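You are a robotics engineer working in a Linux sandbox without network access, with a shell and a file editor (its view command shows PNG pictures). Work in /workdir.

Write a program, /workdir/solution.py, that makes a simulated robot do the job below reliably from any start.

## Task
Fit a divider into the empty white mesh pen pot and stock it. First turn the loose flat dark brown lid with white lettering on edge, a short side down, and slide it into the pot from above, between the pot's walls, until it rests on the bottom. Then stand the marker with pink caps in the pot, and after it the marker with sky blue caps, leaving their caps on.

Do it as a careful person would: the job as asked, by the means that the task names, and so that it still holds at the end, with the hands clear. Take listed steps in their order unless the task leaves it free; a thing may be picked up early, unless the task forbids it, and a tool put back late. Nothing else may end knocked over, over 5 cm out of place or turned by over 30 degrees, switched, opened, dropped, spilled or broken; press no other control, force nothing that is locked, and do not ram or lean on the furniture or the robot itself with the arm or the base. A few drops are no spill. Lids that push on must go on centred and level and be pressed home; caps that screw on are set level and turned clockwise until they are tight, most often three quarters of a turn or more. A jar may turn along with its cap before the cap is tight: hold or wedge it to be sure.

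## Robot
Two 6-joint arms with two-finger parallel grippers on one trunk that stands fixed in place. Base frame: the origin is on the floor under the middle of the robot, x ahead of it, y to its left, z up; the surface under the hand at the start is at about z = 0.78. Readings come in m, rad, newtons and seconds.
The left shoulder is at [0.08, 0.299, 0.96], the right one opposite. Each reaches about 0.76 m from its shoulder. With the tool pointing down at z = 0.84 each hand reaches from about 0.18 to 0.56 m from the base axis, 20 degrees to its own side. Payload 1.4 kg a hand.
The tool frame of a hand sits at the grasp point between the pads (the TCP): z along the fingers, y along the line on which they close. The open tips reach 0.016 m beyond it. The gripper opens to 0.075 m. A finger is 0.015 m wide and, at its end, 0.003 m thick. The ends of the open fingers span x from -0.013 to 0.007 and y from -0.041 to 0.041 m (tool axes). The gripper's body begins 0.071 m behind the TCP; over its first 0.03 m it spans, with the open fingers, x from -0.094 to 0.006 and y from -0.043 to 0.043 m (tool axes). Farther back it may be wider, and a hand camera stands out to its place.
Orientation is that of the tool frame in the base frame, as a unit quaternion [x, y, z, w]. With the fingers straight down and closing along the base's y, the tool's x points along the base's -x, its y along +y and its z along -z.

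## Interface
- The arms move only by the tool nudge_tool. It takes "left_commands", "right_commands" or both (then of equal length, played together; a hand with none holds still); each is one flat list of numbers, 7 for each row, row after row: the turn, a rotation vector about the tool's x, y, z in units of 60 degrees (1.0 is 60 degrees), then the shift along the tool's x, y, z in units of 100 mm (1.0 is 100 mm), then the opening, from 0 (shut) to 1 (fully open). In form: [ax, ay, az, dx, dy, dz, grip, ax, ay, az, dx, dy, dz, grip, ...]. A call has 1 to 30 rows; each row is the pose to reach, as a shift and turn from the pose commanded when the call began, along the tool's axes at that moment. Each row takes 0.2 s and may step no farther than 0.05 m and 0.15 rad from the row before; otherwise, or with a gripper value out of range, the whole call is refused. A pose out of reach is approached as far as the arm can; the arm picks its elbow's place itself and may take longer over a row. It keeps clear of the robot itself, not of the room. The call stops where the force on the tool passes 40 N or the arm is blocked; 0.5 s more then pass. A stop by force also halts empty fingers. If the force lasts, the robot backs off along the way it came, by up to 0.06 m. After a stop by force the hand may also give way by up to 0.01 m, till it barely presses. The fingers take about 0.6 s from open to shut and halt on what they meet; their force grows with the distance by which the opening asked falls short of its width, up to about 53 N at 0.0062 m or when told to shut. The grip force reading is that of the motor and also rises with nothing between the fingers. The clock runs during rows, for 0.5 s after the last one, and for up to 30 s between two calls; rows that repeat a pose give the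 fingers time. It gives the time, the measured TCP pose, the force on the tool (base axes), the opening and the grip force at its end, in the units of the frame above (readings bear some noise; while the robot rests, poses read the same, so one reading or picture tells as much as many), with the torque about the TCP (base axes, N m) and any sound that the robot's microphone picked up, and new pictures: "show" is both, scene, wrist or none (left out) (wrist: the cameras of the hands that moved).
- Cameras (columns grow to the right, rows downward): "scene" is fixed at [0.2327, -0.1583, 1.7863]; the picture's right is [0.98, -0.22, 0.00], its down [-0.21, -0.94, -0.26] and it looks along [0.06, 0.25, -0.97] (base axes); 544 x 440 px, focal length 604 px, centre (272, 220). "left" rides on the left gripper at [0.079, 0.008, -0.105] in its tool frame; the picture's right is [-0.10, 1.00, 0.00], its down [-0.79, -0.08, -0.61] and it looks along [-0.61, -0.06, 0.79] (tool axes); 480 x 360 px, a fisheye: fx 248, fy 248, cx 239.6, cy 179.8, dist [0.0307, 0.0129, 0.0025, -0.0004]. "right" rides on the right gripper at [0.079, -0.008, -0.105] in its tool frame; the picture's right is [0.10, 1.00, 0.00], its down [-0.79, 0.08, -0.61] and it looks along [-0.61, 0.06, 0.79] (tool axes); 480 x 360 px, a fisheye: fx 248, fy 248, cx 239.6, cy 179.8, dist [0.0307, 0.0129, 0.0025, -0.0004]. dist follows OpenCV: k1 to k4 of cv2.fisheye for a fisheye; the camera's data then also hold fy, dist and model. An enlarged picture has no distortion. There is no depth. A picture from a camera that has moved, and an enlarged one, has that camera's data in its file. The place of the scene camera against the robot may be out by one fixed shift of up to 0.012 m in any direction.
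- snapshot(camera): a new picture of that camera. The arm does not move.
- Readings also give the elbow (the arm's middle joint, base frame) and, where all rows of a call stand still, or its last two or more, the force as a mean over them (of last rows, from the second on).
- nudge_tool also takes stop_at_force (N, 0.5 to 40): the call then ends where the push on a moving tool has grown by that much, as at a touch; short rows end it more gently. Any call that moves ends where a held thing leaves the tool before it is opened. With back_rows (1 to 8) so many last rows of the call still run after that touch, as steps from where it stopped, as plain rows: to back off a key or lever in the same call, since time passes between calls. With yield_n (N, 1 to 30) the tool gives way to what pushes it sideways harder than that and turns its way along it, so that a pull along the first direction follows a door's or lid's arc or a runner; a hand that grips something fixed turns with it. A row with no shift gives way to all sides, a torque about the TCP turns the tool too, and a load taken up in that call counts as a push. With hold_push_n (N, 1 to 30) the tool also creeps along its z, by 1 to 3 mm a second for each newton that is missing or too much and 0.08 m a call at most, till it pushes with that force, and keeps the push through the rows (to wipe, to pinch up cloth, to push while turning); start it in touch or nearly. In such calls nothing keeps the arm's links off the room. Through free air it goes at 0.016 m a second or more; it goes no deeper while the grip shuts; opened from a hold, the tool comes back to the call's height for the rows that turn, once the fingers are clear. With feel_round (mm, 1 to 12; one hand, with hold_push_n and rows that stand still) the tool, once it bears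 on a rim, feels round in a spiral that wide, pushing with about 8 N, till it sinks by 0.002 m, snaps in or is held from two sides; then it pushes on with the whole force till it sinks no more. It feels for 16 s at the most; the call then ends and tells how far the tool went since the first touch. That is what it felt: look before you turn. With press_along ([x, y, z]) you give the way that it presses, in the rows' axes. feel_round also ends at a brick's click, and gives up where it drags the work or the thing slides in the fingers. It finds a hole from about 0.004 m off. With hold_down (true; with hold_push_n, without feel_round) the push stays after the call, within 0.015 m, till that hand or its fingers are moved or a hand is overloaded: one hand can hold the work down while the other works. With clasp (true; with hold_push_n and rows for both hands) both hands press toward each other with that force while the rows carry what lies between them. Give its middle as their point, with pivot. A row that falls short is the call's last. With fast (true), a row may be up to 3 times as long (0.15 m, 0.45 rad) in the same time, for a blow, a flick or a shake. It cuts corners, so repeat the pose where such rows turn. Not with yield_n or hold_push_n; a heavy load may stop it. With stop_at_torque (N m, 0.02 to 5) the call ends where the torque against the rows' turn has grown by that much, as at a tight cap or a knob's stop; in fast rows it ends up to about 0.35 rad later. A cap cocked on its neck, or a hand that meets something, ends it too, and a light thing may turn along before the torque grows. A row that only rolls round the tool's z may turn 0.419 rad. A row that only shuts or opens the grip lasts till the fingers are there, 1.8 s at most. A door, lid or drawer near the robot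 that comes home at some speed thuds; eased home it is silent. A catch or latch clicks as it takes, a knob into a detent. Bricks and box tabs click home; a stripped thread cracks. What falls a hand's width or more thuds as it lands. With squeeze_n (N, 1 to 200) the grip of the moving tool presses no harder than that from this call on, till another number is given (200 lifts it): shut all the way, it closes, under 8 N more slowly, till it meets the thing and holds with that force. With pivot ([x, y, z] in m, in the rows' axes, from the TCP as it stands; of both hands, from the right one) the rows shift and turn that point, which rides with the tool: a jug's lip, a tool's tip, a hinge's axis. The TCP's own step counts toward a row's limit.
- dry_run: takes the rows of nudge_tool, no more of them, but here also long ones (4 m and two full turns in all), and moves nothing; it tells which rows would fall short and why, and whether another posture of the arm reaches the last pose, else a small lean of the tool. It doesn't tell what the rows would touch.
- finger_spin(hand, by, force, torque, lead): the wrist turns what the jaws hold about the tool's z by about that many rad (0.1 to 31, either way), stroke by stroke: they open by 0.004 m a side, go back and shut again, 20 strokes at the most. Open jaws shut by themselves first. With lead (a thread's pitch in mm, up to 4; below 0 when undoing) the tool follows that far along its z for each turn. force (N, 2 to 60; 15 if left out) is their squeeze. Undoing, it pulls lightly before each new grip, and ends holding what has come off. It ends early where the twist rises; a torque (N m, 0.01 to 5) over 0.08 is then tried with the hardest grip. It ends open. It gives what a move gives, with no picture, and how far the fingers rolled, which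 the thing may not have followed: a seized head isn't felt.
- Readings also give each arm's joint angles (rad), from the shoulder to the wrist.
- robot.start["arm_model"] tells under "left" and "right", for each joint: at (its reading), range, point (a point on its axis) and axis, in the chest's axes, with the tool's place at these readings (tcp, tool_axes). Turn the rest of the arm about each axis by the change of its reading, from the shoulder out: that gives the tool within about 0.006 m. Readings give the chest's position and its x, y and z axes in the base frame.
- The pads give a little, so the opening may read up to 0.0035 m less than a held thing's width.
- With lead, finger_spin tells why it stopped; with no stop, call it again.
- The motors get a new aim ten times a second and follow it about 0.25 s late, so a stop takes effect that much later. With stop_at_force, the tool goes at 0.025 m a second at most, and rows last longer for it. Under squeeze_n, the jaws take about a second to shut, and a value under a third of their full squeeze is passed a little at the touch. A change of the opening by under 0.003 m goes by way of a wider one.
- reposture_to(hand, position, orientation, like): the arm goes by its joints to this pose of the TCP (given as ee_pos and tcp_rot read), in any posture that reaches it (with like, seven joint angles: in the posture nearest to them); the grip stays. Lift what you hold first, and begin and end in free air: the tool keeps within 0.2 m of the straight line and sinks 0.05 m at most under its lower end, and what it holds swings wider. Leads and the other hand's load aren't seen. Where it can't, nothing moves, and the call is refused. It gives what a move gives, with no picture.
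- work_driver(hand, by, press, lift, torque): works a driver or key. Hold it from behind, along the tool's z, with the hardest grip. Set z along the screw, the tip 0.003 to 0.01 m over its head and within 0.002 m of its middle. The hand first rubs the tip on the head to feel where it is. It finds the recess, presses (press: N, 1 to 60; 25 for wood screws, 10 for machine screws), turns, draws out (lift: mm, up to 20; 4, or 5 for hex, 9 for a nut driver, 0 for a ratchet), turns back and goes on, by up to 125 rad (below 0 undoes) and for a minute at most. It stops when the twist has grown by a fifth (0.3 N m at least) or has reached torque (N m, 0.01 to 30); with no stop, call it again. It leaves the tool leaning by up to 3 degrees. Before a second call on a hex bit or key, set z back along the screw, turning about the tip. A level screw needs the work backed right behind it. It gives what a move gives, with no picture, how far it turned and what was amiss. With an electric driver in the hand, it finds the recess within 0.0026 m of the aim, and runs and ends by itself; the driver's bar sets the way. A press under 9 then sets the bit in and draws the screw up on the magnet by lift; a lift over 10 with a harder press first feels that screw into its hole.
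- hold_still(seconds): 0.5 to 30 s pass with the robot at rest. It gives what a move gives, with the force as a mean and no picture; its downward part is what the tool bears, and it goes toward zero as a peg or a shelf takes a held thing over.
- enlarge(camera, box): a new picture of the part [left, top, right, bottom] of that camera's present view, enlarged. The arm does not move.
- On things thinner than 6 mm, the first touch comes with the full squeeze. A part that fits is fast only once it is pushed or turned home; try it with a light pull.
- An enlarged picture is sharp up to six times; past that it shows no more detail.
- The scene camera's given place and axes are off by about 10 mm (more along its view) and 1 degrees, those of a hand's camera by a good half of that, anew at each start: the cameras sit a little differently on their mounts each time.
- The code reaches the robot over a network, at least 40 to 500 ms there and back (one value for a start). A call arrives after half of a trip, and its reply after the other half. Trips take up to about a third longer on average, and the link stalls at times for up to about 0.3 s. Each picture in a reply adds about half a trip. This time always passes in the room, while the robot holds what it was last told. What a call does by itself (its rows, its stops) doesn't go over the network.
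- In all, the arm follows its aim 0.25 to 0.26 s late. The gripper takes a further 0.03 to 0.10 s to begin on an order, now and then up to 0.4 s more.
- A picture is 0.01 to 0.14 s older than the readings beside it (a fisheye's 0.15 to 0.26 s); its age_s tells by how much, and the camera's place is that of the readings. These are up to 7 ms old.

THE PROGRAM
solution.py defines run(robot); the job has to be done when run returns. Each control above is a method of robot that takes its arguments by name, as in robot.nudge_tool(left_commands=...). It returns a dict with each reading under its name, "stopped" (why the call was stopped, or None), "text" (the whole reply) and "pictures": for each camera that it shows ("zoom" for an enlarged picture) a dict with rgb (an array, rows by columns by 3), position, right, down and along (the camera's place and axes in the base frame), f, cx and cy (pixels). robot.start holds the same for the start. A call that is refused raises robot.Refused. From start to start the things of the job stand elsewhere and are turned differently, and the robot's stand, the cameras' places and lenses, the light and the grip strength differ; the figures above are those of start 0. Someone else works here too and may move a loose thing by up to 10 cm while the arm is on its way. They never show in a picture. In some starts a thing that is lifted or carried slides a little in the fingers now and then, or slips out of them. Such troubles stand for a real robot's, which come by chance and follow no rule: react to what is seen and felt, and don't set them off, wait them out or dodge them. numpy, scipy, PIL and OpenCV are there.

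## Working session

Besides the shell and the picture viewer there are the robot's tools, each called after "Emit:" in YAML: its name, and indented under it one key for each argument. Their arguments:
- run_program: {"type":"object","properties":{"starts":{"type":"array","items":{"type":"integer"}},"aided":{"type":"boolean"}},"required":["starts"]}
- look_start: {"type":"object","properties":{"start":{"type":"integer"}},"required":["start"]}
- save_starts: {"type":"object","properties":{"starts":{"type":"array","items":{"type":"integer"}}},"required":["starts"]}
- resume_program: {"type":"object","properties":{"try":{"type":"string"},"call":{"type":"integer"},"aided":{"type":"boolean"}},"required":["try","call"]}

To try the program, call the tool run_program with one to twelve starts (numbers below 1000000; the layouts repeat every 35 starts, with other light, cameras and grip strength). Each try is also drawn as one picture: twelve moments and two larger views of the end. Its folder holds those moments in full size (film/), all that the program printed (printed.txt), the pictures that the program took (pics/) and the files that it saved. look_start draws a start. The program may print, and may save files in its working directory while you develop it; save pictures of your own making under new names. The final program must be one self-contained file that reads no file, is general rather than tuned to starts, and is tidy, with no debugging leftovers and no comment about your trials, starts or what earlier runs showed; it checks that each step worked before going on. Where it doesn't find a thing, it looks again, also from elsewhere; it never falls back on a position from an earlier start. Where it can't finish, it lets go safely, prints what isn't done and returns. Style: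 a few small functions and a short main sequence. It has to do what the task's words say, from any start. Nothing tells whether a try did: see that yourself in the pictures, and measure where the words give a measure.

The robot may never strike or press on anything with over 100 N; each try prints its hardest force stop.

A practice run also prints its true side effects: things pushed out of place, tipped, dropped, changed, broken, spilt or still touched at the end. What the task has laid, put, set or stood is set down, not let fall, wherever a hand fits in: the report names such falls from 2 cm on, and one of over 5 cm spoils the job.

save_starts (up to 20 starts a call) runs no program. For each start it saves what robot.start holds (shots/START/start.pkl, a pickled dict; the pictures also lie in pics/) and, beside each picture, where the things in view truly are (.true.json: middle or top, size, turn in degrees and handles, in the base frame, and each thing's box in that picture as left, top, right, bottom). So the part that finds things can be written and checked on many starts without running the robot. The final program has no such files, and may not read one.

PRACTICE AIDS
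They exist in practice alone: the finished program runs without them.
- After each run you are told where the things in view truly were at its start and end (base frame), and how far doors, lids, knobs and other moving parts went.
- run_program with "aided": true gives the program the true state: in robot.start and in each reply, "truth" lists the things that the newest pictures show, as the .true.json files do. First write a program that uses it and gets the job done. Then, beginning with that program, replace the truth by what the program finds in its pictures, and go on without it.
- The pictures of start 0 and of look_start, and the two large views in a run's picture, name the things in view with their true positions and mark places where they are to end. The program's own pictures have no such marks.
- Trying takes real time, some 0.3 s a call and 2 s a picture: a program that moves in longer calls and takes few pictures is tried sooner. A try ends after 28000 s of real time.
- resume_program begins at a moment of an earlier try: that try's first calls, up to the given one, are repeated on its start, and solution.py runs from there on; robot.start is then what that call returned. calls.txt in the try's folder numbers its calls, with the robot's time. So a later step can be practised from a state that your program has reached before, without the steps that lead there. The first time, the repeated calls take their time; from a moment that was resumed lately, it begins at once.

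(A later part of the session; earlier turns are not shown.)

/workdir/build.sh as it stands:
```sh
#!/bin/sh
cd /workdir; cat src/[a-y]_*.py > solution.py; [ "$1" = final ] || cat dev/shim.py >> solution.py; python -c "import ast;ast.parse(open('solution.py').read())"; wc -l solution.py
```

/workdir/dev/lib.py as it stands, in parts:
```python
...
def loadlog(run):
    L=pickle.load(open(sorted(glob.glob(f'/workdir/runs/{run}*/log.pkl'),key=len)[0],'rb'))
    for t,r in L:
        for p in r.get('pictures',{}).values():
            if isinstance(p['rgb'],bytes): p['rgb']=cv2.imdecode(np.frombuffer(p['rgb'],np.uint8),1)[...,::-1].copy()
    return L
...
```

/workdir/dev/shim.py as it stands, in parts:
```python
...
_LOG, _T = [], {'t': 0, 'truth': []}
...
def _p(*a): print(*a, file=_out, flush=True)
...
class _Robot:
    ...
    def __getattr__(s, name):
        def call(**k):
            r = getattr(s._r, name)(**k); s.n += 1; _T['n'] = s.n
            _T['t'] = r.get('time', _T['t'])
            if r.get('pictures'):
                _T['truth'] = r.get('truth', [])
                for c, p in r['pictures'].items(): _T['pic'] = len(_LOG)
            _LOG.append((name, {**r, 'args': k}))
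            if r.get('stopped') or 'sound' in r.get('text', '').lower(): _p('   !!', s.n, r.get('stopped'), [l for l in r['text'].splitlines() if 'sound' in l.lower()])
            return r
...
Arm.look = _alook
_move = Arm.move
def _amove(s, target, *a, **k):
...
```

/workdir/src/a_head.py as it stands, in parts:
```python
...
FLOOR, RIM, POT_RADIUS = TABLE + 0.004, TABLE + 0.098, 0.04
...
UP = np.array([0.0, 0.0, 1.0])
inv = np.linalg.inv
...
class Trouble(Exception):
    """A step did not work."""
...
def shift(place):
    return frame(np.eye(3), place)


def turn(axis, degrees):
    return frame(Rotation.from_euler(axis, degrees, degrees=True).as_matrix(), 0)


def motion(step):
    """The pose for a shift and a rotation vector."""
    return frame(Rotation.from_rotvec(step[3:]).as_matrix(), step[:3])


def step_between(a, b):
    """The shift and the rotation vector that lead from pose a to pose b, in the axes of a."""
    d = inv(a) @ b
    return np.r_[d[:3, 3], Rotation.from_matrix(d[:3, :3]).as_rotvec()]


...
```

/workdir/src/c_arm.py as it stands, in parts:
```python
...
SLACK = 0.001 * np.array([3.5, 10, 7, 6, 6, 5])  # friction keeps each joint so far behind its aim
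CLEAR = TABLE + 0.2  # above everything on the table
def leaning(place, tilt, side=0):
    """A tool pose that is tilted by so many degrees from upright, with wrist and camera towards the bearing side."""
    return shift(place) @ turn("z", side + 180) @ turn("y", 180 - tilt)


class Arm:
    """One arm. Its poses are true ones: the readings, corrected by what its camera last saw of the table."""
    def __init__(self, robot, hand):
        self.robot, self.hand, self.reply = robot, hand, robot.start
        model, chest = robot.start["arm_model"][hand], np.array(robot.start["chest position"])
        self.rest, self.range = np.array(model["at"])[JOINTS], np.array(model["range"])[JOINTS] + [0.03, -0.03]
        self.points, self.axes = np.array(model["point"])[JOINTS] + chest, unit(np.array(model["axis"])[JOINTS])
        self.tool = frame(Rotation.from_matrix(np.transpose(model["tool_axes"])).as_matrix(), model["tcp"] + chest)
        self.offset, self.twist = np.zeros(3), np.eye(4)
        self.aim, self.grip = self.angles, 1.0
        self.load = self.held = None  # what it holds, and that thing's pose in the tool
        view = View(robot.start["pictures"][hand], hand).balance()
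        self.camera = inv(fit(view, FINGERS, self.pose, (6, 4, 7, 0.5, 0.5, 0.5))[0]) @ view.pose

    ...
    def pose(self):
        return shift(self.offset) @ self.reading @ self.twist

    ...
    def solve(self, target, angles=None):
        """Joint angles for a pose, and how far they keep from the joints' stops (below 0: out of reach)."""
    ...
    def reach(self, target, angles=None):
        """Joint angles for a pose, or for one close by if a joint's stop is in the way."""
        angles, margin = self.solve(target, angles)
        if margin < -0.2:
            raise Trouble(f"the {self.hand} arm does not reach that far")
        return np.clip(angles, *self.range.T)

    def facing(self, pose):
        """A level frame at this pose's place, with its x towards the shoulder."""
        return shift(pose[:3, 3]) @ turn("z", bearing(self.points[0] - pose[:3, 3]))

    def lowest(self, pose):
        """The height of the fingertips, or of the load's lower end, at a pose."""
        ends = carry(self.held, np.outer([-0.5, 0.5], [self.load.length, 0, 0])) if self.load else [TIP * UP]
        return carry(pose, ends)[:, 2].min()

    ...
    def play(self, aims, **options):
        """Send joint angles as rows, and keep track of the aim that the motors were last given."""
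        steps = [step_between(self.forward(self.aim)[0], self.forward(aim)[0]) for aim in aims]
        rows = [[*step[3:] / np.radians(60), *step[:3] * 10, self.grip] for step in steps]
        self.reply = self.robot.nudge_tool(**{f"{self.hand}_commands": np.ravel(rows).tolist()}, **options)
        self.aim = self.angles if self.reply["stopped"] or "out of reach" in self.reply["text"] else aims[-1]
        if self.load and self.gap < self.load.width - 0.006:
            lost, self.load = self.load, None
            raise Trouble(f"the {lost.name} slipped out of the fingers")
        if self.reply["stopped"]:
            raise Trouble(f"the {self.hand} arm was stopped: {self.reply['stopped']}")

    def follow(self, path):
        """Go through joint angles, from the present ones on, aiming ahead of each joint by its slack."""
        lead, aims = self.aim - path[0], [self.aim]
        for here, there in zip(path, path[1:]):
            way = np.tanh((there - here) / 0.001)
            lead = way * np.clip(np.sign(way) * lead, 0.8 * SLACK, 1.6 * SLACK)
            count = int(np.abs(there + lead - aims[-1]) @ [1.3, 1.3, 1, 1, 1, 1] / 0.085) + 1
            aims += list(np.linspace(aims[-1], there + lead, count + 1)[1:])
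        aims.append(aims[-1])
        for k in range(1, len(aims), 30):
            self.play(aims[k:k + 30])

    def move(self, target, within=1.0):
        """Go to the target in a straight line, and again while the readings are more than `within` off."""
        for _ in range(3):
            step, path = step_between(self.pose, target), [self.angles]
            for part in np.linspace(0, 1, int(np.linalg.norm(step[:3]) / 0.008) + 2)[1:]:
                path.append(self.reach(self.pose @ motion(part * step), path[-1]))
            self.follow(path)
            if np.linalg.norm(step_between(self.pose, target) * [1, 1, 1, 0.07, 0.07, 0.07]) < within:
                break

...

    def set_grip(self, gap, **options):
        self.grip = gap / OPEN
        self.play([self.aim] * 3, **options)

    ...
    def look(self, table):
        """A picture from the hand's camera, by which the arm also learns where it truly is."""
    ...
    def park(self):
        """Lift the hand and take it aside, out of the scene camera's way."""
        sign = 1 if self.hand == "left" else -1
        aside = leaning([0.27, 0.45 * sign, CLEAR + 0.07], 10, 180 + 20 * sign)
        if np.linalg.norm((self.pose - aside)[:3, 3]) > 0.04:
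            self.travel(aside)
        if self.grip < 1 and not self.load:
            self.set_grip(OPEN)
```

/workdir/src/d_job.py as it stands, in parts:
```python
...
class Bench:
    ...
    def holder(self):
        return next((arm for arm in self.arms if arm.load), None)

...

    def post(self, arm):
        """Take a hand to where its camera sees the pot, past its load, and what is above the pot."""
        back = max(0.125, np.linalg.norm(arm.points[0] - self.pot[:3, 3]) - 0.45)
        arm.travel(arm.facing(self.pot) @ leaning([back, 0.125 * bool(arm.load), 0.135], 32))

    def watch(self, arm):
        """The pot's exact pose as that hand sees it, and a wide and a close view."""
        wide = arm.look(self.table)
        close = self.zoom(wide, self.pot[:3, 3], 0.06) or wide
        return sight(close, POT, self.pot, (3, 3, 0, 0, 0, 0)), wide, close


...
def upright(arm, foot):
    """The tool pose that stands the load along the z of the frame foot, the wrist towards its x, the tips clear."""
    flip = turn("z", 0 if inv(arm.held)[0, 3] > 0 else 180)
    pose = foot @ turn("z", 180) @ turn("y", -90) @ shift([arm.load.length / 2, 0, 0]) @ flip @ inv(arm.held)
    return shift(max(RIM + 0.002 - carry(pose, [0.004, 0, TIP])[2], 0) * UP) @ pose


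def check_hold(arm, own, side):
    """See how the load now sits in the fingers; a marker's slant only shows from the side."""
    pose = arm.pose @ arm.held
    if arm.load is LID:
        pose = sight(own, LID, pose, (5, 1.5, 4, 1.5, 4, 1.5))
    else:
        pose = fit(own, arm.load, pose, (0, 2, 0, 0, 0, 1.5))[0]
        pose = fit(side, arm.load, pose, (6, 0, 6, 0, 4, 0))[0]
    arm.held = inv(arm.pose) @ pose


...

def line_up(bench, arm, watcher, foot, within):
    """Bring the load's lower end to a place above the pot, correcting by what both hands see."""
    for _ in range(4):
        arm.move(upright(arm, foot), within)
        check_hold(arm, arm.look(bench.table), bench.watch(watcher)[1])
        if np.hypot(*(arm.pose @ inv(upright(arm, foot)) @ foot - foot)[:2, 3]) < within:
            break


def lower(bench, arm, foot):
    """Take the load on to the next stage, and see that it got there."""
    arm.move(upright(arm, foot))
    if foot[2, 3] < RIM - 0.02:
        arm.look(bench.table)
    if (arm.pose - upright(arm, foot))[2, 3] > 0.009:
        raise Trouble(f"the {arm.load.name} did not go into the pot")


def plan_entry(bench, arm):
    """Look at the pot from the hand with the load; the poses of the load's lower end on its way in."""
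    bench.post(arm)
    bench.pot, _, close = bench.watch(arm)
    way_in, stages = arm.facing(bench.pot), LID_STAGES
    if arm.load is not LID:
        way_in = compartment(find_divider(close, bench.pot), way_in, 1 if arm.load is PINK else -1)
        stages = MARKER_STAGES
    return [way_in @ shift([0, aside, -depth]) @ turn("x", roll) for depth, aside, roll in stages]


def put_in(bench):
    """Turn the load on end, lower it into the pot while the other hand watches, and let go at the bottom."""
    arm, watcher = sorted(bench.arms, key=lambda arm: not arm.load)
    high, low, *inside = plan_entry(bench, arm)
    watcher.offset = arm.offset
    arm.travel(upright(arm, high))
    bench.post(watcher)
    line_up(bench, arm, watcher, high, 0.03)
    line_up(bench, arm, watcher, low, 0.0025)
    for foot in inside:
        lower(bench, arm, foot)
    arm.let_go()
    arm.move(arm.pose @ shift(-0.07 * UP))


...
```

```bash
cd /workdir && python - <<'EOF'
def between(a,b,new):
    global s
    i=s.index(a); j=s.index(b,i); s=s[:i]+new+s[j:]
p='/workdir/src/c_arm.py'; s=open(p).read()
s=s.replace('''self.aim = self.angles if self.reply["stopped"] or "out of reach" in self.reply["text"] else aims[-1]''','''self.aim = self.angles if self.reply["stopped"] else aims[-1]''')
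s=s.replace('''            self.play(aims[k:k + 30])
''','''            self.play(aims[k:k + 30])
        self.aim = np.clip(self.aim, self.angles - 2.2 * SLACK, self.angles + 2.2 * SLACK)  # rows may fall short
''')
between('    def move(self','    def set_grip','''    def line(self, target):
        """Joint angles along the straight way to a pose."""
        step, path = step_between(self.pose, target), [self.angles]
        for part in np.linspace(0, 1, int(np.linalg.norm(step[:3]) / 0.008) + 2)[1:]:
            path.append(self.reach(self.pose @ motion(part * step), path[-1]))
        return path

    def move(self, target, within=None):
        """Go straight to the target; if `within` is given, again while the readings are more than that off."""
        for _ in range(3):
            self.follow(self.line(target))
            miss = np.linalg.norm(step_between(self.pose, target) * [1, 1, 1, 0.07, 0.07, 0.07])
            if within is None or miss < within:
                break
        if miss > 0.011:
            raise Trouble(f"the {self.hand} hand was held up on its way")

    def travel(self, target):
        """Rise, swing over to the target high above the table, and come down to it."""
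        if self.lowest(self.pose) < RIM - 0.01:
            self.follow(self.line(shift((RIM - self.lowest(self.pose)) * UP) @ self.pose))
        first, last = self.angles, self.reach(target)
        self.follow([first, *map(self.raised, np.linspace(first, last, 6)), last])

''')
s=s.replace('''        sign = 1 if self.hand == "left" else -1
        aside = leaning([0.27, 0.45 * sign, CLEAR + 0.07], 10, 180 + 20 * sign)''','''        aside = leaning([0.27, 0.45 * self.side, CLEAR + 0.07], 10, 180 + 20 * self.side)''')
s=s.replace('''        self.robot, self.hand, self.reply = robot, hand, robot.start
''','''        self.robot, self.hand, self.side, self.reply = robot, hand, 1 if hand == "left" else -1, robot.start
''')
open(p,'w').write(s)
p='/workdir/src/d_job.py'; s=open(p).read()
between('    def post(self, arm):','    def watch','''    def post(self, arm):
        """Take a hand to where its camera sees the pot: past its own load, or at a right angle to the other hand."""
        if self.holder in (arm, None):
            back = max(0.125, np.linalg.norm(arm.points[0] - self.pot[:3, 3]) - 0.45)
            spot = arm.facing(self.pot) @ shift([back, 0.125 * bool(arm.load), 0])
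        else:
            spot = self.holder.facing(self.pot) @ turn("z", 95 * self.holder.side) @ shift([0.175, 0, 0])
        arm.travel(spot @ leaning(0.135 * UP, 32))

''')
between('def lower(','def plan_entry','')
s=s.replace('''        lower(bench, arm, foot)
''','''        arm.move(upright(arm, foot))
        if FLOOR + 0.02 < foot[2, 3] < RIM - 0.02:
            arm.look(bench.table)
''')
s=s.replace('''    arm.travel(upright(arm, high))
    bench.post(watcher)
    line_up(bench, arm, watcher, high, 0.03)
''','''    arm.travel(upright(arm, high))
    bench.post(watcher)
    check_hold(bench, arm, watcher)
''').replace('line_up(bench, arm, watcher, low, 0.0025)','line_up(bench, arm, watcher, low)')
s=s.replace('''def line_up(bench, arm, watcher, foot, within):''','def line_up(bench, arm, watcher, foot):')
s=s.replace('''        arm.move(upright(arm, foot), within)
        check_hold(arm, arm.look(bench.table), bench.watch(watcher)[1])
        if np.hypot(*(arm.pose @ inv(upright(arm, foot)) @ foot - foot)[:2, 3]) < within:''','''        arm.move(upright(arm, foot), 0.0025)
        check_hold(bench, arm, watcher)
        if np.linalg.norm((arm.pose @ inv(upright(arm, foot)) @ foot - foot)[:3, 3] * [1, 1, 0.6]) < 0.0028:''')
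s=s.replace('''def check_hold(arm, own, side):
    """See how the load now sits in the fingers; a marker's slant only shows from the side."""
''','''def check_hold(bench, arm, watcher):
    """See that the pot is still there, and how the load now sits; a marker's slant only shows from the side."""
    own, (_, side, _) = arm.look(bench.table), bench.watch(watcher)
''')
open(p,'w').write(s)
p='/workdir/dev/shim.py'; s=open(p).read()
s=s.replace('''_move = Arm.move''','''_play = Arm.play
def _aplay(s, aims, **k):
    _play(s, aims, **k)
    if len(aims) > 1 and aims[-1] is aims[-2]:
        lag = (s.aim - s.angles) / SLACK; _LOG.append(('lag', dict(lag=lag)))
        if abs(lag).max() > 2.2: _p('  LAG', s.hand, lag)
Arm.play = _aplay
_move = Arm.move''')
s=s.replace("if r.get('stopped') or 'sound' in r.get('text', '').lower(): _p('   !!', s.n, r.get('stopped'), [l for l in r['text'].splitlines() if 'sound' in l.lower()])","for l in r.get('text', '').splitlines():\n                if l.startswith(('stopped', 'heard')) or 'out of reach' in l: _p('   !!', s.n, l)")
open(p,'w').write(s)
EOF
./build.sh; cat > /tmp/reach.py <<'EOF'
exec(open('/workdir/dev/lib.py').read())
L=loadlog('011_start12')
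class R: start=L[0][1]
A=[Arm(R,'right'),Arm(R,'left')]
for h,w in(A,A[::-1]):
  for y in(-0.16,-0.07,0.06,0.16):
    o=''
    for x in (0.28,0.37,0.44,0.52,0.6):
        pot=shift([x,y,RIM])
        o+=f'{w.solve(h.facing(pot)@turn("z",95*h.side)@shift([.175,0,0])@leaning(.135*UP,32))[1]:6.2f}'
    print(w.hand,y,o)
EOF
python /tmp/reach.py
```

```text
882 solution.py
left -0.16   0.66  0.61  0.48  0.05 -9.00
left -0.07   0.56  0.63  0.58  0.41 -9.00
left 0.06   0.30  0.50  0.54  0.47  0.24
left 0.16   0.10  0.33  0.43  0.42  0.25
right -0.16   0.10  0.33  0.43  0.42  0.25
right -0.07   0.28  0.48  0.53  0.47  0.25
right 0.06   0.55  0.63  0.58  0.42 -9.00
right 0.16   0.66  0.61  0.48  0.04 -9.00
```

```bash
cd /workdir && python - <<'EOF'
p='/workdir/src/d_job.py'; s=open(p).read()
i=s.index('    def post(self, arm):'); j=s.index('    def watch',i)
s=s[:i]+'''    def post(self, arm):
        """Take a hand to where its camera sees the pot: past its own load, or well away from the other hand's."""
        spot, back = arm.facing(self.pot), max(0.125, np.linalg.norm(arm.points[0] - self.pot[:3, 3]) - 0.45)
        if self.holder not in (arm, None):
            spot, back = spot @ turn("z", -22 * arm.side), 0.19
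        arm.travel(spot @ leaning([back, 0.125 * bool(arm.load), 0.135], 32))

'''+s[j:]
open(p,'w').write(s)
EOF
./build.sh; sed -i 's/h.facing(pot)@turn("z",95\*h.side)@shift(\[.175,0,0\])/w.facing(pot)@turn("z",-22*w.side)@shift([.19,0,0])/' /tmp/reach.py; python /tmp/reach.py | head -4
```

```text
880 solution.py
left -0.16   0.54  0.55  0.52  0.42 -9.00
left -0.07   0.46  0.53  0.55  0.53  0.41
left 0.06   0.17  0.38  0.49  0.55  0.52
left 0.16  -0.15  0.23  0.41  0.53  0.55
```

Emit:
run_program:
  starts: [14,16,18,19,20,21]
  aided: true

```text
start 14: the program ran to its end; ended at 543 s after 196 calls; force stops 0; side effects: none; picture: runs/014_start14/film.png
truly, at the start (base frame, m): brown ink pad lid middle [0.45, -0.2, 0.786], turned -90.0 degrees; pen pot top [0.514, -0.062, 0.784], turned -153.0 degrees; pink marker middle [0.42, 0.115, 0.787], turned 0.0 degrees; sky blue marker middle [0.51, 0.135, 0.787], turned 0.0 degrees; pink brush tip cap middle [0.42, 0.162, 0.787], turned 0.0 degrees; pink fine tip cap middle [0.42, 0.038, 0.787], turned 180.0 degrees; sky blue brush tip cap middle [0.51, 0.182, 0.787], turned 0.0 degrees; sky blue fine tip cap middle [0.51, 0.058, 0.787], turned 180.0 degrees; pen pot middle [0.514, -0.062, 0.829], turned -153.0 degrees; dark green fine tip cap middle [0.659, 0.222, 0.787], turned 54.0 degrees; dotted embossing plate middle [0.625, -0.575, 0.783], turned -88.0 degrees; green card strip middle [0.64, -0.41, 0.78]
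truly, at the end (base frame, m): brown ink pad lid middle [0.519, -0.063, 0.831], turned 28.0 degrees; pen pot top [0.516, -0.064, 0.784], turned -153.0 degrees; pink marker middle [0.543, -0.055, 0.878], turned -130.0 degrees; sky blue marker middle [0.521, -0.09, 0.874], turned -131.0 degrees; pencil middle [0.4, 0.6, 0.784], turned -90.0 degrees; pencil middle [0.45, 0.6, 0.784], turned -90.0 degrees; spray button middle [0.63, 0.575, 0.892], slid to -0.0 (shut 0.0, open 0.006)
truly, parts that move: spray button slides from 0 (shut) to 6 (open) mm: -0 at the start, -0 to -0 on the way, -0 at the end; square punch lever turns from 0 (shut) to 20 (open) degrees: -0 at the start, -0 to -0 on the way, -0 at the end; square punch ram slides from 0 (shut) to 8 (open) mm: -0 at the start, -0 to -0 on the way, -0 at the end
done

start 16: the program ran to its end; ended at 690 s after 235 calls; force stops 0; side effects: none; picture: runs/014_start16/film.png
truly, at the start (base frame, m): brown ink pad lid middle [0.4, -0.15, 0.786], turned -90.0 degrees; pen pot top [0.448, 0.018, 0.784], turned 127.0 degrees; pink marker middle [0.37, 0.165, 0.787], turned 0.0 degrees; sky blue marker middle [0.46, 0.185, 0.787], turned 0.0 degrees; pink brush tip cap middle [0.37, 0.212, 0.787], turned 0.0 degrees; pink fine tip cap middle [0.37, 0.088, 0.787], turned 180.0 degrees; pen pot middle [0.448, 0.018, 0.829], turned 127.0 degrees; sky blue fine tip cap middle [0.46, 0.108, 0.787], turned 180.0 degrees; sky blue brush tip cap middle [0.46, 0.232, 0.787], turned 0.0 degrees; white card panel middle [0.598, -0.245, 0.78]; light green marker middle [0.626, -0.046, 0.79], turned 157.0 degrees; dark green fine tip cap middle [0.609, 0.272, 0.787], turned 54.0 degrees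; turtle card strip middle [0.642, 0.075, 0.784]; green card strip middle [0.59, -0.36, 0.78]; grid paper pad middle [0.646, 0.042, 0.782], turned -92.0 degrees; dark green marker middle [0.672, 0.228, 0.787], turned -126.0 degrees
truly, at the end (base frame, m): brown ink pad lid middle [0.455, 0.022, 0.831], turned -142.0 degrees; pen pot top [0.456, 0.023, 0.784], turned 114.0 degrees; pink marker middle [0.478, 0.007, 0.874], turned -125.0 degrees; sky blue marker middle [0.442, 0.007, 0.878], turned -125.0 degrees; dotted embossing plate middle [0.575, -0.525, 0.783], turned -88.0 degrees; green card strip middle [0.59, -0.36, 0.78]
truly, parts that move: spray button slides from 0 (shut) to 6 (open) mm: -0 at the start, -0 to -0 on the way, -0 at the end; square punch ram slides from 0 (shut) to 8 (open) mm: -0 at the start, -0 to -0 on the way, -0 at the end
the right hand was held up on its way
done

start 18: the program ran to its end; ended at 614 s after 201 calls; force stops 0; side effects: none; picture: runs/014_start18/film.png
truly, at the start (base frame, m): brown ink pad lid middle [0.45, -0.2, 0.786], turned -90.0 degrees; pen pot top [0.493, -0.062, 0.784], turned -48.0 degrees; pink marker middle [0.42, 0.115, 0.787], turned 0.0 degrees; sky blue marker middle [0.51, 0.135, 0.787], turned 0.0 degrees; pink brush tip cap middle [0.42, 0.162, 0.787], turned 0.0 degrees; pink fine tip cap middle [0.42, 0.038, 0.787], turned 180.0 degrees; sky blue brush tip cap middle [0.51, 0.182, 0.787], turned 0.0 degrees; sky blue fine tip cap middle [0.51, 0.058, 0.787], turned 180.0 degrees; pen pot middle [0.493, -0.062, 0.829], turned -48.0 degrees; dark green fine tip cap middle [0.659, 0.222, 0.787], turned 54.0 degrees; dotted embossing plate middle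 [0.625, -0.575, 0.783], turned -88.0 degrees; green card strip middle [0.64, -0.41, 0.78]
truly, at the end (base frame, m): brown ink pad lid middle [0.465, -0.095, 0.831], turned -149.0 degrees; pen pot top [0.467, -0.094, 0.784], turned -42.0 degrees; pink marker middle [0.487, -0.112, 0.873], turned -144.0 degrees; sky blue marker middle [0.461, -0.121, 0.876], turned -138.0 degrees; pencil middle [0.4, 0.6, 0.784], turned -90.0 degrees; sky blue brush tip cap middle [0.469, -0.132, 0.921], turned -138.0 degrees; pencil middle [0.45, 0.6, 0.784], turned -90.0 degrees; pink brush tip cap middle [0.489, -0.132, 0.915], turned -144.0 degrees; sky blue fine tip cap middle [0.447, -0.103, 0.803], turned 42.0 degrees; green card strip middle [0.64, -0.41, 0.78]; pen pot middle [0.467, -0.094, 0.829], turned -42.0 degrees
truly, parts that move: spray button slides from 0 (shut) to 6 (open) mm: -0 at the start, -0 to -0 on the way, -0 at the end; square punch ram slides from 0 (shut) to 8 (open) mm: -0 at the start, -0 to -0 on the way, -0 at the end
done

start 19: the program ran to its end; ended at 597 s after 199 calls; force stops 0; side effects: none; picture: runs/014_start19/film.png
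truly, at the start (base frame, m): brown ink pad lid middle [0.4, -0.1, 0.786], turned -90.0 degrees; pen pot top [0.443, 0.038, 0.784], turned 101.0 degrees; pink marker middle [0.37, 0.215, 0.787], turned 0.0 degrees; sky blue marker middle [0.46, 0.235, 0.787], turned 0.0 degrees; pink brush tip cap middle [0.37, 0.262, 0.787], turned 0.0 degrees; pink fine tip cap middle [0.37, 0.138, 0.787], turned 180.0 degrees; sky blue brush tip cap middle [0.46, 0.282, 0.787], turned 0.0 degrees; sky blue fine tip cap middle [0.46, 0.158, 0.787], turned 180.0 degrees; pen pot middle [0.443, 0.038, 0.829], turned 101.0 degrees; dotted embossing plate middle [0.575, -0.475, 0.783], turned -88.0 degrees; dark green fine tip cap middle [0.609, 0.322, 0.787], turned 54.0 degrees; green card strip middle [0.59, -0.31, 0.78]; dark green marker middle [0.672, 0.278, 0.787], turned -126.0 degrees; turtle card strip middle [0.642, 0.125, 0.784]; white card panel middle [0.598, -0.195, 0.78]; grid paper pad middle [0.646, 0.092, 0.782], turned -92.0 degrees
truly, at the end (base frame, m): brown ink pad lid middle [0.442, 0.034, 0.831], turned -145.0 degrees; pen pot top [0.444, 0.036, 0.784], turned 98.0 degrees; pink marker middle [0.466, 0.019, 0.874], turned -131.0 degrees; sky blue marker middle [0.432, 0.02, 0.878], turned -125.0 degrees; dotted embossing plate middle [0.575, -0.475, 0.783], turned -88.0 degrees; stamp scrubber middle [0.575, 0.54, 0.786], turned -88.0 degrees; green card strip middle [0.59, -0.31, 0.78]; dark green fine tip cap middle [0.609, 0.322, 0.787], turned 54.0 degrees
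truly, parts that move: spray button slides from 0 (shut) to 6 (open) mm: -0 at the start, -0 to -0 on the way, -0 at the end; square punch ram slides from 0 (shut) to 8 (open) mm: -0 at the start, -0 to -0 on the way, -0 at the end
done

start 20: the program ran to its end; ended at 562 s after 198 calls; force stops 0; side effects: none; picture: runs/014_start20/film.png
truly, at the start (base frame, m): brown ink pad lid middle [0.45, -0.2, 0.786], turned -90.0 degrees; pen pot top [0.508, -0.046, 0.784], turned -59.0 degrees; pink marker middle [0.42, 0.115, 0.787], turned 0.0 degrees; sky blue marker middle [0.51, 0.135, 0.787], turned 0.0 degrees; pink brush tip cap middle [0.42, 0.162, 0.787], turned 0.0 degrees; pink fine tip cap middle [0.42, 0.038, 0.787], turned 180.0 degrees; sky blue brush tip cap middle [0.51, 0.182, 0.787], turned 0.0 degrees; sky blue fine tip cap middle [0.51, 0.058, 0.787], turned 180.0 degrees; pen pot middle [0.508, -0.046, 0.829], turned -59.0 degrees; dotted embossing plate middle [0.625, -0.575, 0.783], turned -88.0 degrees; dark green fine tip cap middle [0.659, 0.222, 0.787], turned 54.0 degrees; green card strip middle [0.64, -0.41, 0.78]
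truly, at the end (base frame, m): brown ink pad lid middle [0.508, -0.046, 0.831], turned 30.0 degrees; pen pot top [0.511, -0.044, 0.784], turned -58.0 degrees; pink marker middle [0.534, -0.06, 0.874], turned -134.0 degrees; sky blue marker middle [0.508, -0.071, 0.876], turned -127.0 degrees; stamp scrubber middle [0.625, 0.44, 0.786], turned -88.0 degrees
truly, parts that move: spray button slides from 0 (shut) to 6 (open) mm: -0 at the start, -0 to -0 on the way, -0 at the end; square punch ram slides from 0 (shut) to 8 (open) mm: -0 at the start, -0 to -0 on the way, -0 at the end
done

start 21: the program ran to its end; ended at 527 s after 204 calls; force stops 0; side effects: none; picture: runs/014_start21/film.png
truly, at the start (base frame, m): brown ink pad lid middle [0.35, -0.15, 0.786], turned -90.0 degrees; pen pot top [0.405, 0.015, 0.784], turned 166.0 degrees; pink marker middle [0.32, 0.165, 0.787], turned 0.0 degrees; sky blue marker middle [0.41, 0.185, 0.787], turned 0.0 degrees; pink brush tip cap middle [0.32, 0.212, 0.787], turned 0.0 degrees; sky blue brush tip cap middle [0.41, 0.232, 0.787], turned 0.0 degrees; pen pot middle [0.405, 0.015, 0.829], turned 166.0 degrees; pink fine tip cap middle [0.32, 0.088, 0.787], turned 180.0 degrees; sky blue fine tip cap middle [0.41, 0.108, 0.787], turned 180.0 degrees; dark green fine tip cap middle [0.559, 0.272, 0.787], turned 54.0 degrees; light green marker middle [0.576, -0.046, 0.79], turned 157.0 degrees; white card panel middle [0.548, -0.245, 0.78]; dark green marker middle [0.622, 0.228, 0.787], turned -126.0 degrees; turtle card strip middle [0.592, 0.075, 0.784]; grid paper pad middle [0.596, 0.042, 0.782], turned -92.0 degrees; light green fine tip cap middle [0.642, 0.253, 0.787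], turned 61.0 degrees
truly, at the end (base frame, m): brown ink pad lid middle [0.405, 0.016, 0.831], turned -139.0 degrees; pen pot top [0.407, 0.018, 0.784], turned 166.0 degrees; pink marker middle [0.43, 0.005, 0.872], turned -125.0 degrees; sky blue marker middle [0.407, -0.009, 0.875], turned -140.0 degrees; dotted embossing plate middle [0.525, -0.525, 0.783], turned -88.0 degrees; green card strip middle [0.54, -0.36, 0.78]; dark green fine tip cap middle [0.559, 0.272, 0.787], turned 54.0 degrees; white card panel middle [0.548, -0.245, 0.78]
truly, parts that move: spray button slides from 0 (shut) to 6 (open) mm: -0 at the start, -0 to -0 on the way, -0 at the end; square punch ram slides from 0 (shut) to 8 (open) mm: -0 at the start, -0 to -0 on the way, -0 at the end; square punch lever turns from 0 (shut) to 20 (open) degrees: -0 at the start, -0 to -0 on the way, -0 at the end
done
```

```bash
cd /workdir && ls runs | tail -20 && wc -l src/* && grep -n "TRUE pen pot" runs/014_start18/dbg.txt | head -60
```

```text
011_start5
011_start6
011_start7
011_start8
011_start9
012_start4
012_start8
012_start9
013_start13
013_start14
013_start15
013_start16
013_start17
013_start8
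014_start14
014_start16
014_start18
014_start19
014_start20
014_start21
   65 src/a_head.py
  247 src/b_vision.py
  166 src/c_arm.py
  316 src/d_job.py
  794 total
13:      TRUE pen pot [0.493, -0.062, 0.829] yaw -48.0 tilt 0 [0.78, 0.878]
49:      TRUE pen pot [0.493, -0.064, 0.829] yaw -47.0 tilt 0 [0.78, 0.878]
56:      TRUE pen pot [0.493, -0.063, 0.829] yaw -47.0 tilt 0 [0.78, 0.878]
70:      TRUE pen pot [0.467, -0.094, 0.829] yaw -42.0 tilt 0 [0.78, 0.878]
```

```bash
cd /workdir && cat src/a_head.py src/b_vision.py
```

```text
"""Stand a lid on edge in a mesh pen pot as a divider, then stand the pink and the blue marker in it."""
from itertools import product
from operator import itemgetter

import cv2
import numpy as np
from scipy.optimize import least_squares
from scipy.spatial.transform import Rotation

TABLE = 0.78
FLOOR, RIM, POT_RADIUS = TABLE + 0.004, TABLE + 0.098, 0.04
TIP, OPEN = 0.016, 0.075  # the fingertips beyond the grasp point, and their widest gap
UP = np.array([0.0, 0.0, 1.0])
inv = np.linalg.inv
random = np.random.default_rng(0)


class Trouble(Exception):
    """A step did not work."""


# ---------------------------------------------------------------- geometry

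def unit(v):
    return v / np.linalg.norm(v, axis=-1, keepdims=True)


def frame(axes, place):
    pose = np.eye(4)
    pose[:3, :3], pose[:3, 3] = axes, place
    return pose


def shift(place):
    return frame(np.eye(3), place)


def turn(axis, degrees):
    return frame(Rotation.from_euler(axis, degrees, degrees=True).as_matrix(), 0)


def motion(step):
    """The pose for a shift and a rotation vector."""
    return frame(Rotation.from_rotvec(step[3:]).as_matrix(), step[:3])


def step_between(a, b):
    """The shift and the rotation vector that lead from pose a to pose b, in the axes of a."""
    d = inv(a) @ b
    return np.r_[d[:3, 3], Rotation.from_matrix(d[:3, :3]).as_rotvec()]


def carry(pose, points):
    return np.asarray(points) @ pose[:3, :3].T + pose[:3, 3]


def bearing(v):
    return np.degrees(np.arctan2(v[1], v[0]))


def circle(radius, count):
    angle = (np.arange(count) + 0.5) * 2 * np.pi / count
    return radius * np.c_[np.cos(angle), np.sin(angle), 0 * angle]


# ---------------------------------------------------------------- pictures

CELL = 0.001
CORNER = np.array([0.15, -0.5, TABLE])
GRID = CORNER + CELL * np.moveaxis(np.mgrid[:700, :1100, :1], 0, -1)[:, :, 0]


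def ramp(x, low, high):
    return np.clip((x - low) / (high - low), 0, 1)


def tints(rgb):
    """How much each pixel has of each colour of the job; rgb is relative to the table's colour."""
    red, green, blue = np.moveaxis(np.log(cv2.GaussianBlur(rgb, (0, 0), 0.7) + 0.03), -1, 0)
    warm, cool, light = red - green, blue - green, (red + green + blue) / 3
    return {"brown": ramp(warm, 0.02, 0.18) * ramp(cool, 0.2, 0.1),
            "pink": ramp(warm, -0.05, 0.15) * ramp(cool, 0.1, 0.4),
            "blue": ramp(warm, -0.2, -0.5) * ramp(cool, 0.2, 0.45) * ramp(light, -0.5, 0.0),
            "teal": ramp(warm, -0.25, -0.65) * ramp(light, 0.0, -0.5),
            "black": ramp(red, -0.2, -1.0) * ramp(warm, -0.6, -0.4),
            "white": np.maximum(blue, -1.0)}


class View:
    """A picture and its camera."""

    def __init__(self, picture, camera):
        axes = np.c_[picture["right"], picture["down"], picture["along"]]
        self.camera, self.given = camera, frame(Rotation.from_matrix(axes).as_matrix(), picture["position"])
        self.pose = self.given.copy()
        self.rgb, self.f, self.dist = picture["rgb"].astype(np.float32), picture["f"], picture.get("dist")
        self.centre = np.array([picture["cx"], picture["cy"]]) - (0.5 if self.dist is None else 0)

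    def pixels(self, points, pose=None):
        local = carry(inv(self.pose if pose is None else pose), points)
        if self.dist is None:
            scale = 1 / np.maximum(local[..., 2], 1e-3)
        else:
            off = np.hypot(local[..., 0], local[..., 1]) + 1e-9
            angle = np.arctan2(off, local[..., 2])
            scale = angle * np.polyval(np.r_[self.dist[::-1], 1], angle ** 2) / off
        return local[..., :2] * (self.f * scale)[..., None] + self.centre

    def sample(self, image, points):
        """The image's values at a 2-d array of points; NaN outside the picture."""
        return cv2.remap(image, self.pixels(points).astype(np.float32), None, cv2.INTER_LINEAR,
                         borderValue=(np.nan,) * 3)

    def balance(self, colour=None):
        """Take colours relative to the given one, or else to the usual colour of the table in view."""
        if colour is None:
            seen = self.sample(self.rgb, GRID[100:500:6, ::6]).reshape(-1, 3)
            colour = np.median(seen[seen[:, 0] > 1.1 * seen[:, 2] + 8], axis=0)
        self.rgb = self.rgb / np.float32(colour)
        self.tints = tints(self.rgb)
        return self


def grain(rgb):
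    grey = np.log(np.nan_to_num(rgb.mean(2), nan=1.0) + 0.2)
    return cv2.GaussianBlur(grey, (0, 0), 1.0) - cv2.GaussianBlur(grey, (0, 0), 6)


def top_view(views, pick, height=0.0, stride=1):
    """Several views put together as one picture of a level plane, seen from straight above."""
    whole = None
    for view in views:
        part = view.sample(pick(view), GRID[::stride, ::stride] + height * UP)
        whole = part if whole is None else np.where(np.isnan(part), whole, part)
    return whole


def matches(seen, table, reach, half=20):
    """Places of patches in one top view, and where the same wood grain lies in the other."""
    usable = cv2.erode(np.uint8((seen[..., 0] > 0.45) & np.isfinite(table[..., 0])), np.ones((2 * half + 1,) * 2))
    seen, table, edge = grain(seen), grain(table), half + reach
    for i, j in np.argwhere(usable[edge:-edge:half, edge:-edge:half]) * half + edge:
        fit = cv2.matchTemplate(table[i - edge:i + edge + 1, j - edge:j + edge + 1],
                                seen[i - half:i + half + 1, j - half:j + half + 1], cv2.TM_CCOEFF_NORMED)
        m, n = np.unravel_index(fit.argmax(), fit.shape)
        if fit[m, n] > 0.55 and 0 < min(m, n) and max(m, n) < 2 * reach:
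            fine = [(a - c) / (2 * (a - 2 * b + c) - 1e-9) for a, b, c in (fit[m - 1:m + 2, n], fit[m, n - 1:n + 2])]
            yield GRID[i, j], GRID[i, j] + CELL * np.r_[np.add([m, n], fine) - reach, 0]


def register(view, table):
    """Correct the place of a hand's camera by the table's grain. Tells whether that worked."""
    given = view.pose
    for nod in (0, 3, -3, 6, -6):
        view.pose = given @ turn("x", nod)
        for reach in (60, 10, 3):
            pairs = np.array(list(matches(view.sample(view.rgb, GRID), table, reach)))
            if len(pairs) < 15:
                break
            pixels, step = view.pixels(pairs[:, 0]), np.zeros(6)
            for scale in (8, 3, 1, 0.4):
                found = least_squares(lambda s: (view.pixels(pairs[:, 1], view.pose @ motion(s)) - pixels).ravel(),
                                      step, loss="cauchy", f_scale=scale, x_scale=[1, 1, 1, 5, 5, 5], max_nfev=30)
                step = found.x
            view.pose = view.pose @ motion(step)
        else:
            if np.sum(np.hypot(*found.fun.reshape(-1, 2).T) < 1) >= 25:
                return True
    view.pose = given
    return False


# ---------------------------------------------------------------- the things, and how to find them

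LETTERING = """
........................#....................#.....##.............
.............##.........##...................#.....##.............
.............##.........##...................#.....##.............
.............##..#####..##.#..##.....#.####..#..##.##.............
.............##..##..#..####...#..#....#..#..#..#..##.............
.............##..##..#..####...######.##..#..#..#..##.............
.............##..##..#..##.#...##.##...#..#..#..#..##.............
.............###.##.###.##.##...#..#...####..##.#####.............
####..####...###..#..#..#.#.......####..#..#.####....#.##..#.#..#.
#..##.#..##.#...#.#.##..#.##..#...#..##.#.#..#.......#.##..#.#.#..
####..####..#...#.#.#.###.#####...#...#..##..####....#.#.#.#.###..
#...#.#.##..#...#..##.##..#.###...#..##..#...#.......#.#.###.#.##.
##.##.#..##.##.##..##.##..#..##...####...#...####....#.#..##.#..#."""


class Thing:
    """Convex coloured parts and thin white marks, in the thing's own axes: x along it, z up as it lies.

    marks are points, the way in which the mark runs at each, and how far beside it the white has ended.
    The thing's outline shows above the height `shown`; a fit that scores over `sure` is believed."""

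    def __init__(self, name, parts=(), marks=None, height=0.0, length=0.0, width=0.0, hold=0.0, shown=-1, sure=0.2):
        self.name, self.parts, self.marks, self.shown, self.sure = name, parts, marks, shown, sure
        self.height, self.length, self.width, self.hold = height, length, width, hold
        self.room = min(width + 0.025, OPEN)  # the gap of the fingers round it

    def probes(self, eye):
        """Seen from eye: points that should have a tint, and for each two points beside it that should not."""
        for tint, corners in self.parts:
            points, out = outline(corners, eye, self.shown)
            yield tint, np.hstack([[points + k * out for k in (-d, d, d + 0.003)] for d in (0.0008, 0.0025)])
        if self.marks:
            points, ways, widths = self.marks
            across = unit(np.cross(ways, points - eye))
            yield "white", np.hstack([[points, points - d * across, points + d * across] for d in widths])


def outline(corners, eye, shown, spacing=0.004):
    """Points along the outline of a convex body seen from eye, and the way out at each."""
    middle = corners.mean(0)
    axes = np.linalg.svd([middle - eye])[2]
    local = (corners - eye) @ axes.T
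    hull = corners[cv2.convexHull(np.float32(local[:, 1:] / local[:, :1]), returnPoints=False)[:, 0]]
    edges = np.roll(hull, -1, axis=0) - hull
    ends = np.cumsum(np.linalg.norm(edges, axis=1))
    at = np.arange(spacing / 2, ends[-1], spacing)
    k = np.searchsorted(ends, at)
    points = hull[k] + edges[k] - unit(edges[k]) * (ends[k] - at)[:, None]
    out = unit(np.cross(edges[k], points - eye))
    out *= np.sign(np.sum(out * (points - middle), axis=1, keepdims=True))
    return points[points[:, 2] > shown], out[points[:, 2] > shown]


def rod(radius, start, end):
    ring = circle(radius, 12)[:, ::-1]
    return np.r_[ring + [start, 0, 0], ring + [end, 0, 0]]


def marker(tint):
    parts = [("teal", rod(0.0066, -0.0445, 0.0445)), (tint, rod(0.007, -0.0795, -0.0445)),
             (tint, rod(0.007, 0.0445, 0.0795))]
    return Thing(f"{tint} marker", parts, height=0.0067, length=0.159, width=0.0135, hold=0.032, sure=0.2)


def lid():
    rim = circle(0.004, 16)
    rim += np.sign(rim) * [0.043, 0.03, 0]
    rows, columns = np.nonzero([[c == "#" for c in row] for row in LETTERING.split()])
    ink = 0.001 * np.c_[columns - 32.5, np.where(rows < 8, 20.4, 7.8) - rows, 0 * rows + 5.7]
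    return Thing("lid", [("brown", np.r_[rim - 0.0055 * UP, rim + 0.004 * UP])], (ink, [1, 0, 0], [0.008]),
                 height=0.0057, length=0.094, width=0.068, hold=0.034, sure=0.55)


def pot():
    rim = circle(0.0394, 72) - 0.0005 * UP
    return Thing("pot", marks=(rim, np.cross(UP, rim), [0.0022, 0.004]), height=RIM - TABLE, sure=0.14)


def divider():
    slab = np.mgrid[-0.0325:0.0325:2j, -0.0052:0.0052:2j, -0.093:-0.001:2j].reshape(3, -1).T
    return Thing("divider", [("brown", slab)], shown=-0.012, sure=0.3)


def fingers():
    finger = 0.001 * np.array([[1, 36.7, 16], [3.7, 36.7, 16], [3.7, 41.2, 16], [-26.5, 36.7, -19], [3.7, 49.7, -19]])
    return Thing("fingers", [("black", finger), ("black", finger * [1, -1, 1])])


LID, PINK, BLUE, POT, DIVIDER, FINGERS = lid(), marker("pink"), marker("blue"), pot(), divider(), fingers()


def fit(view, thing, pose, spread):
    """The pose near the given one at which the thing best matches the view, and how well its worst tint does.

    spread tells how far it may be off, in the thing's axes: three shifts in mm, three turns in degrees and,
    if given, its size in per cent. A thing with marks is fitted by these alone, as they are the sharper."""
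    spread = np.r_[spread, 0][:7] * np.r_[[0.001] * 3, [np.pi / 180] * 3, 0.01]
    probes = list(thing.probes(carry(inv(pose), view.pose[:3, 3])))[-1 if thing.marks else 0:]

    def contrasts(steps):
        axes = pose[:3, :3] @ Rotation.from_rotvec(steps[:, 3:6]).as_matrix() * (1 + steps[:, 6:, None])
        for tint, points in probes:
            points = points.reshape(-1, 3) @ axes.transpose(0, 2, 1) + carry(pose, steps[:, None, :3])
            on, left, right = np.split(view.sample(view.tints[tint], points), 3, axis=1)
            yield np.tanh(1.5 * np.maximum(np.nan_to_num(on - np.maximum(left, right)), 0))

    mean, scatter = np.zeros(7), np.eye(7)
    for count in [1200] + [250] * 14:
        trials = random.multivariate_normal(mean, scatter, count)
        cost = 0.002 * np.sum(trials ** 2, axis=1) - np.hstack(list(contrasts(trials * spread))).mean(1)
        best = trials[np.argsort(cost)[:25]]
        scatter = 0.3 * scatter + 0.7 * (best - mean).T @ (best - mean) / len(best)
        mean = best.mean(0)
    step = mean * spread
    found = list(zip(probes, contrasts(step[None])))
    score = min(np.hstack([c for (t, _), c in found if t == tint]).mean() for tint, _ in probes)
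    return pose @ motion(step[:6]) @ np.diag([1 + step[6]] * 3 + [1]), score


def search(views, thing, count=3):
    """The likeliest poses of a thing that lies or stands anywhere on the table."""
    probes = list(thing.probes(UP))
    tops = {tint: top_view(views, lambda v: v.tints[tint], thing.height, 2) for tint, _ in probes}
    yaws = [0] if thing is POT else np.arange(0, 360 if thing is LID else 180, 6)
    scores = np.zeros((len(yaws),) + GRID[::2, ::2].shape[:2], np.float32)
    for score, yaw in zip(scores, yaws):
        for tint, points in probes:
            kernel = np.zeros((91, 91), np.float32)
            cells = np.rint(carry(turn("z", yaw), points)[..., :2] / (2 * CELL)).astype(int) + 45
            np.add.at(kernel, (cells[..., 0], cells[..., 1]), np.array([[2], [-1], [-1]]))
            score += cv2.filter2D(np.nan_to_num(tops[tint]), -1, kernel)
    for _ in range(count):
        k, i, j = np.unravel_index(scores.argmax(), scores.shape)
        scores[:, max(i - 15, 0):i + 15, max(j - 15, 0):j + 15] = 0
        yield shift(GRID[2 * i, 2 * j] + thing.height * UP) @ turn("z", yaws[k])
```

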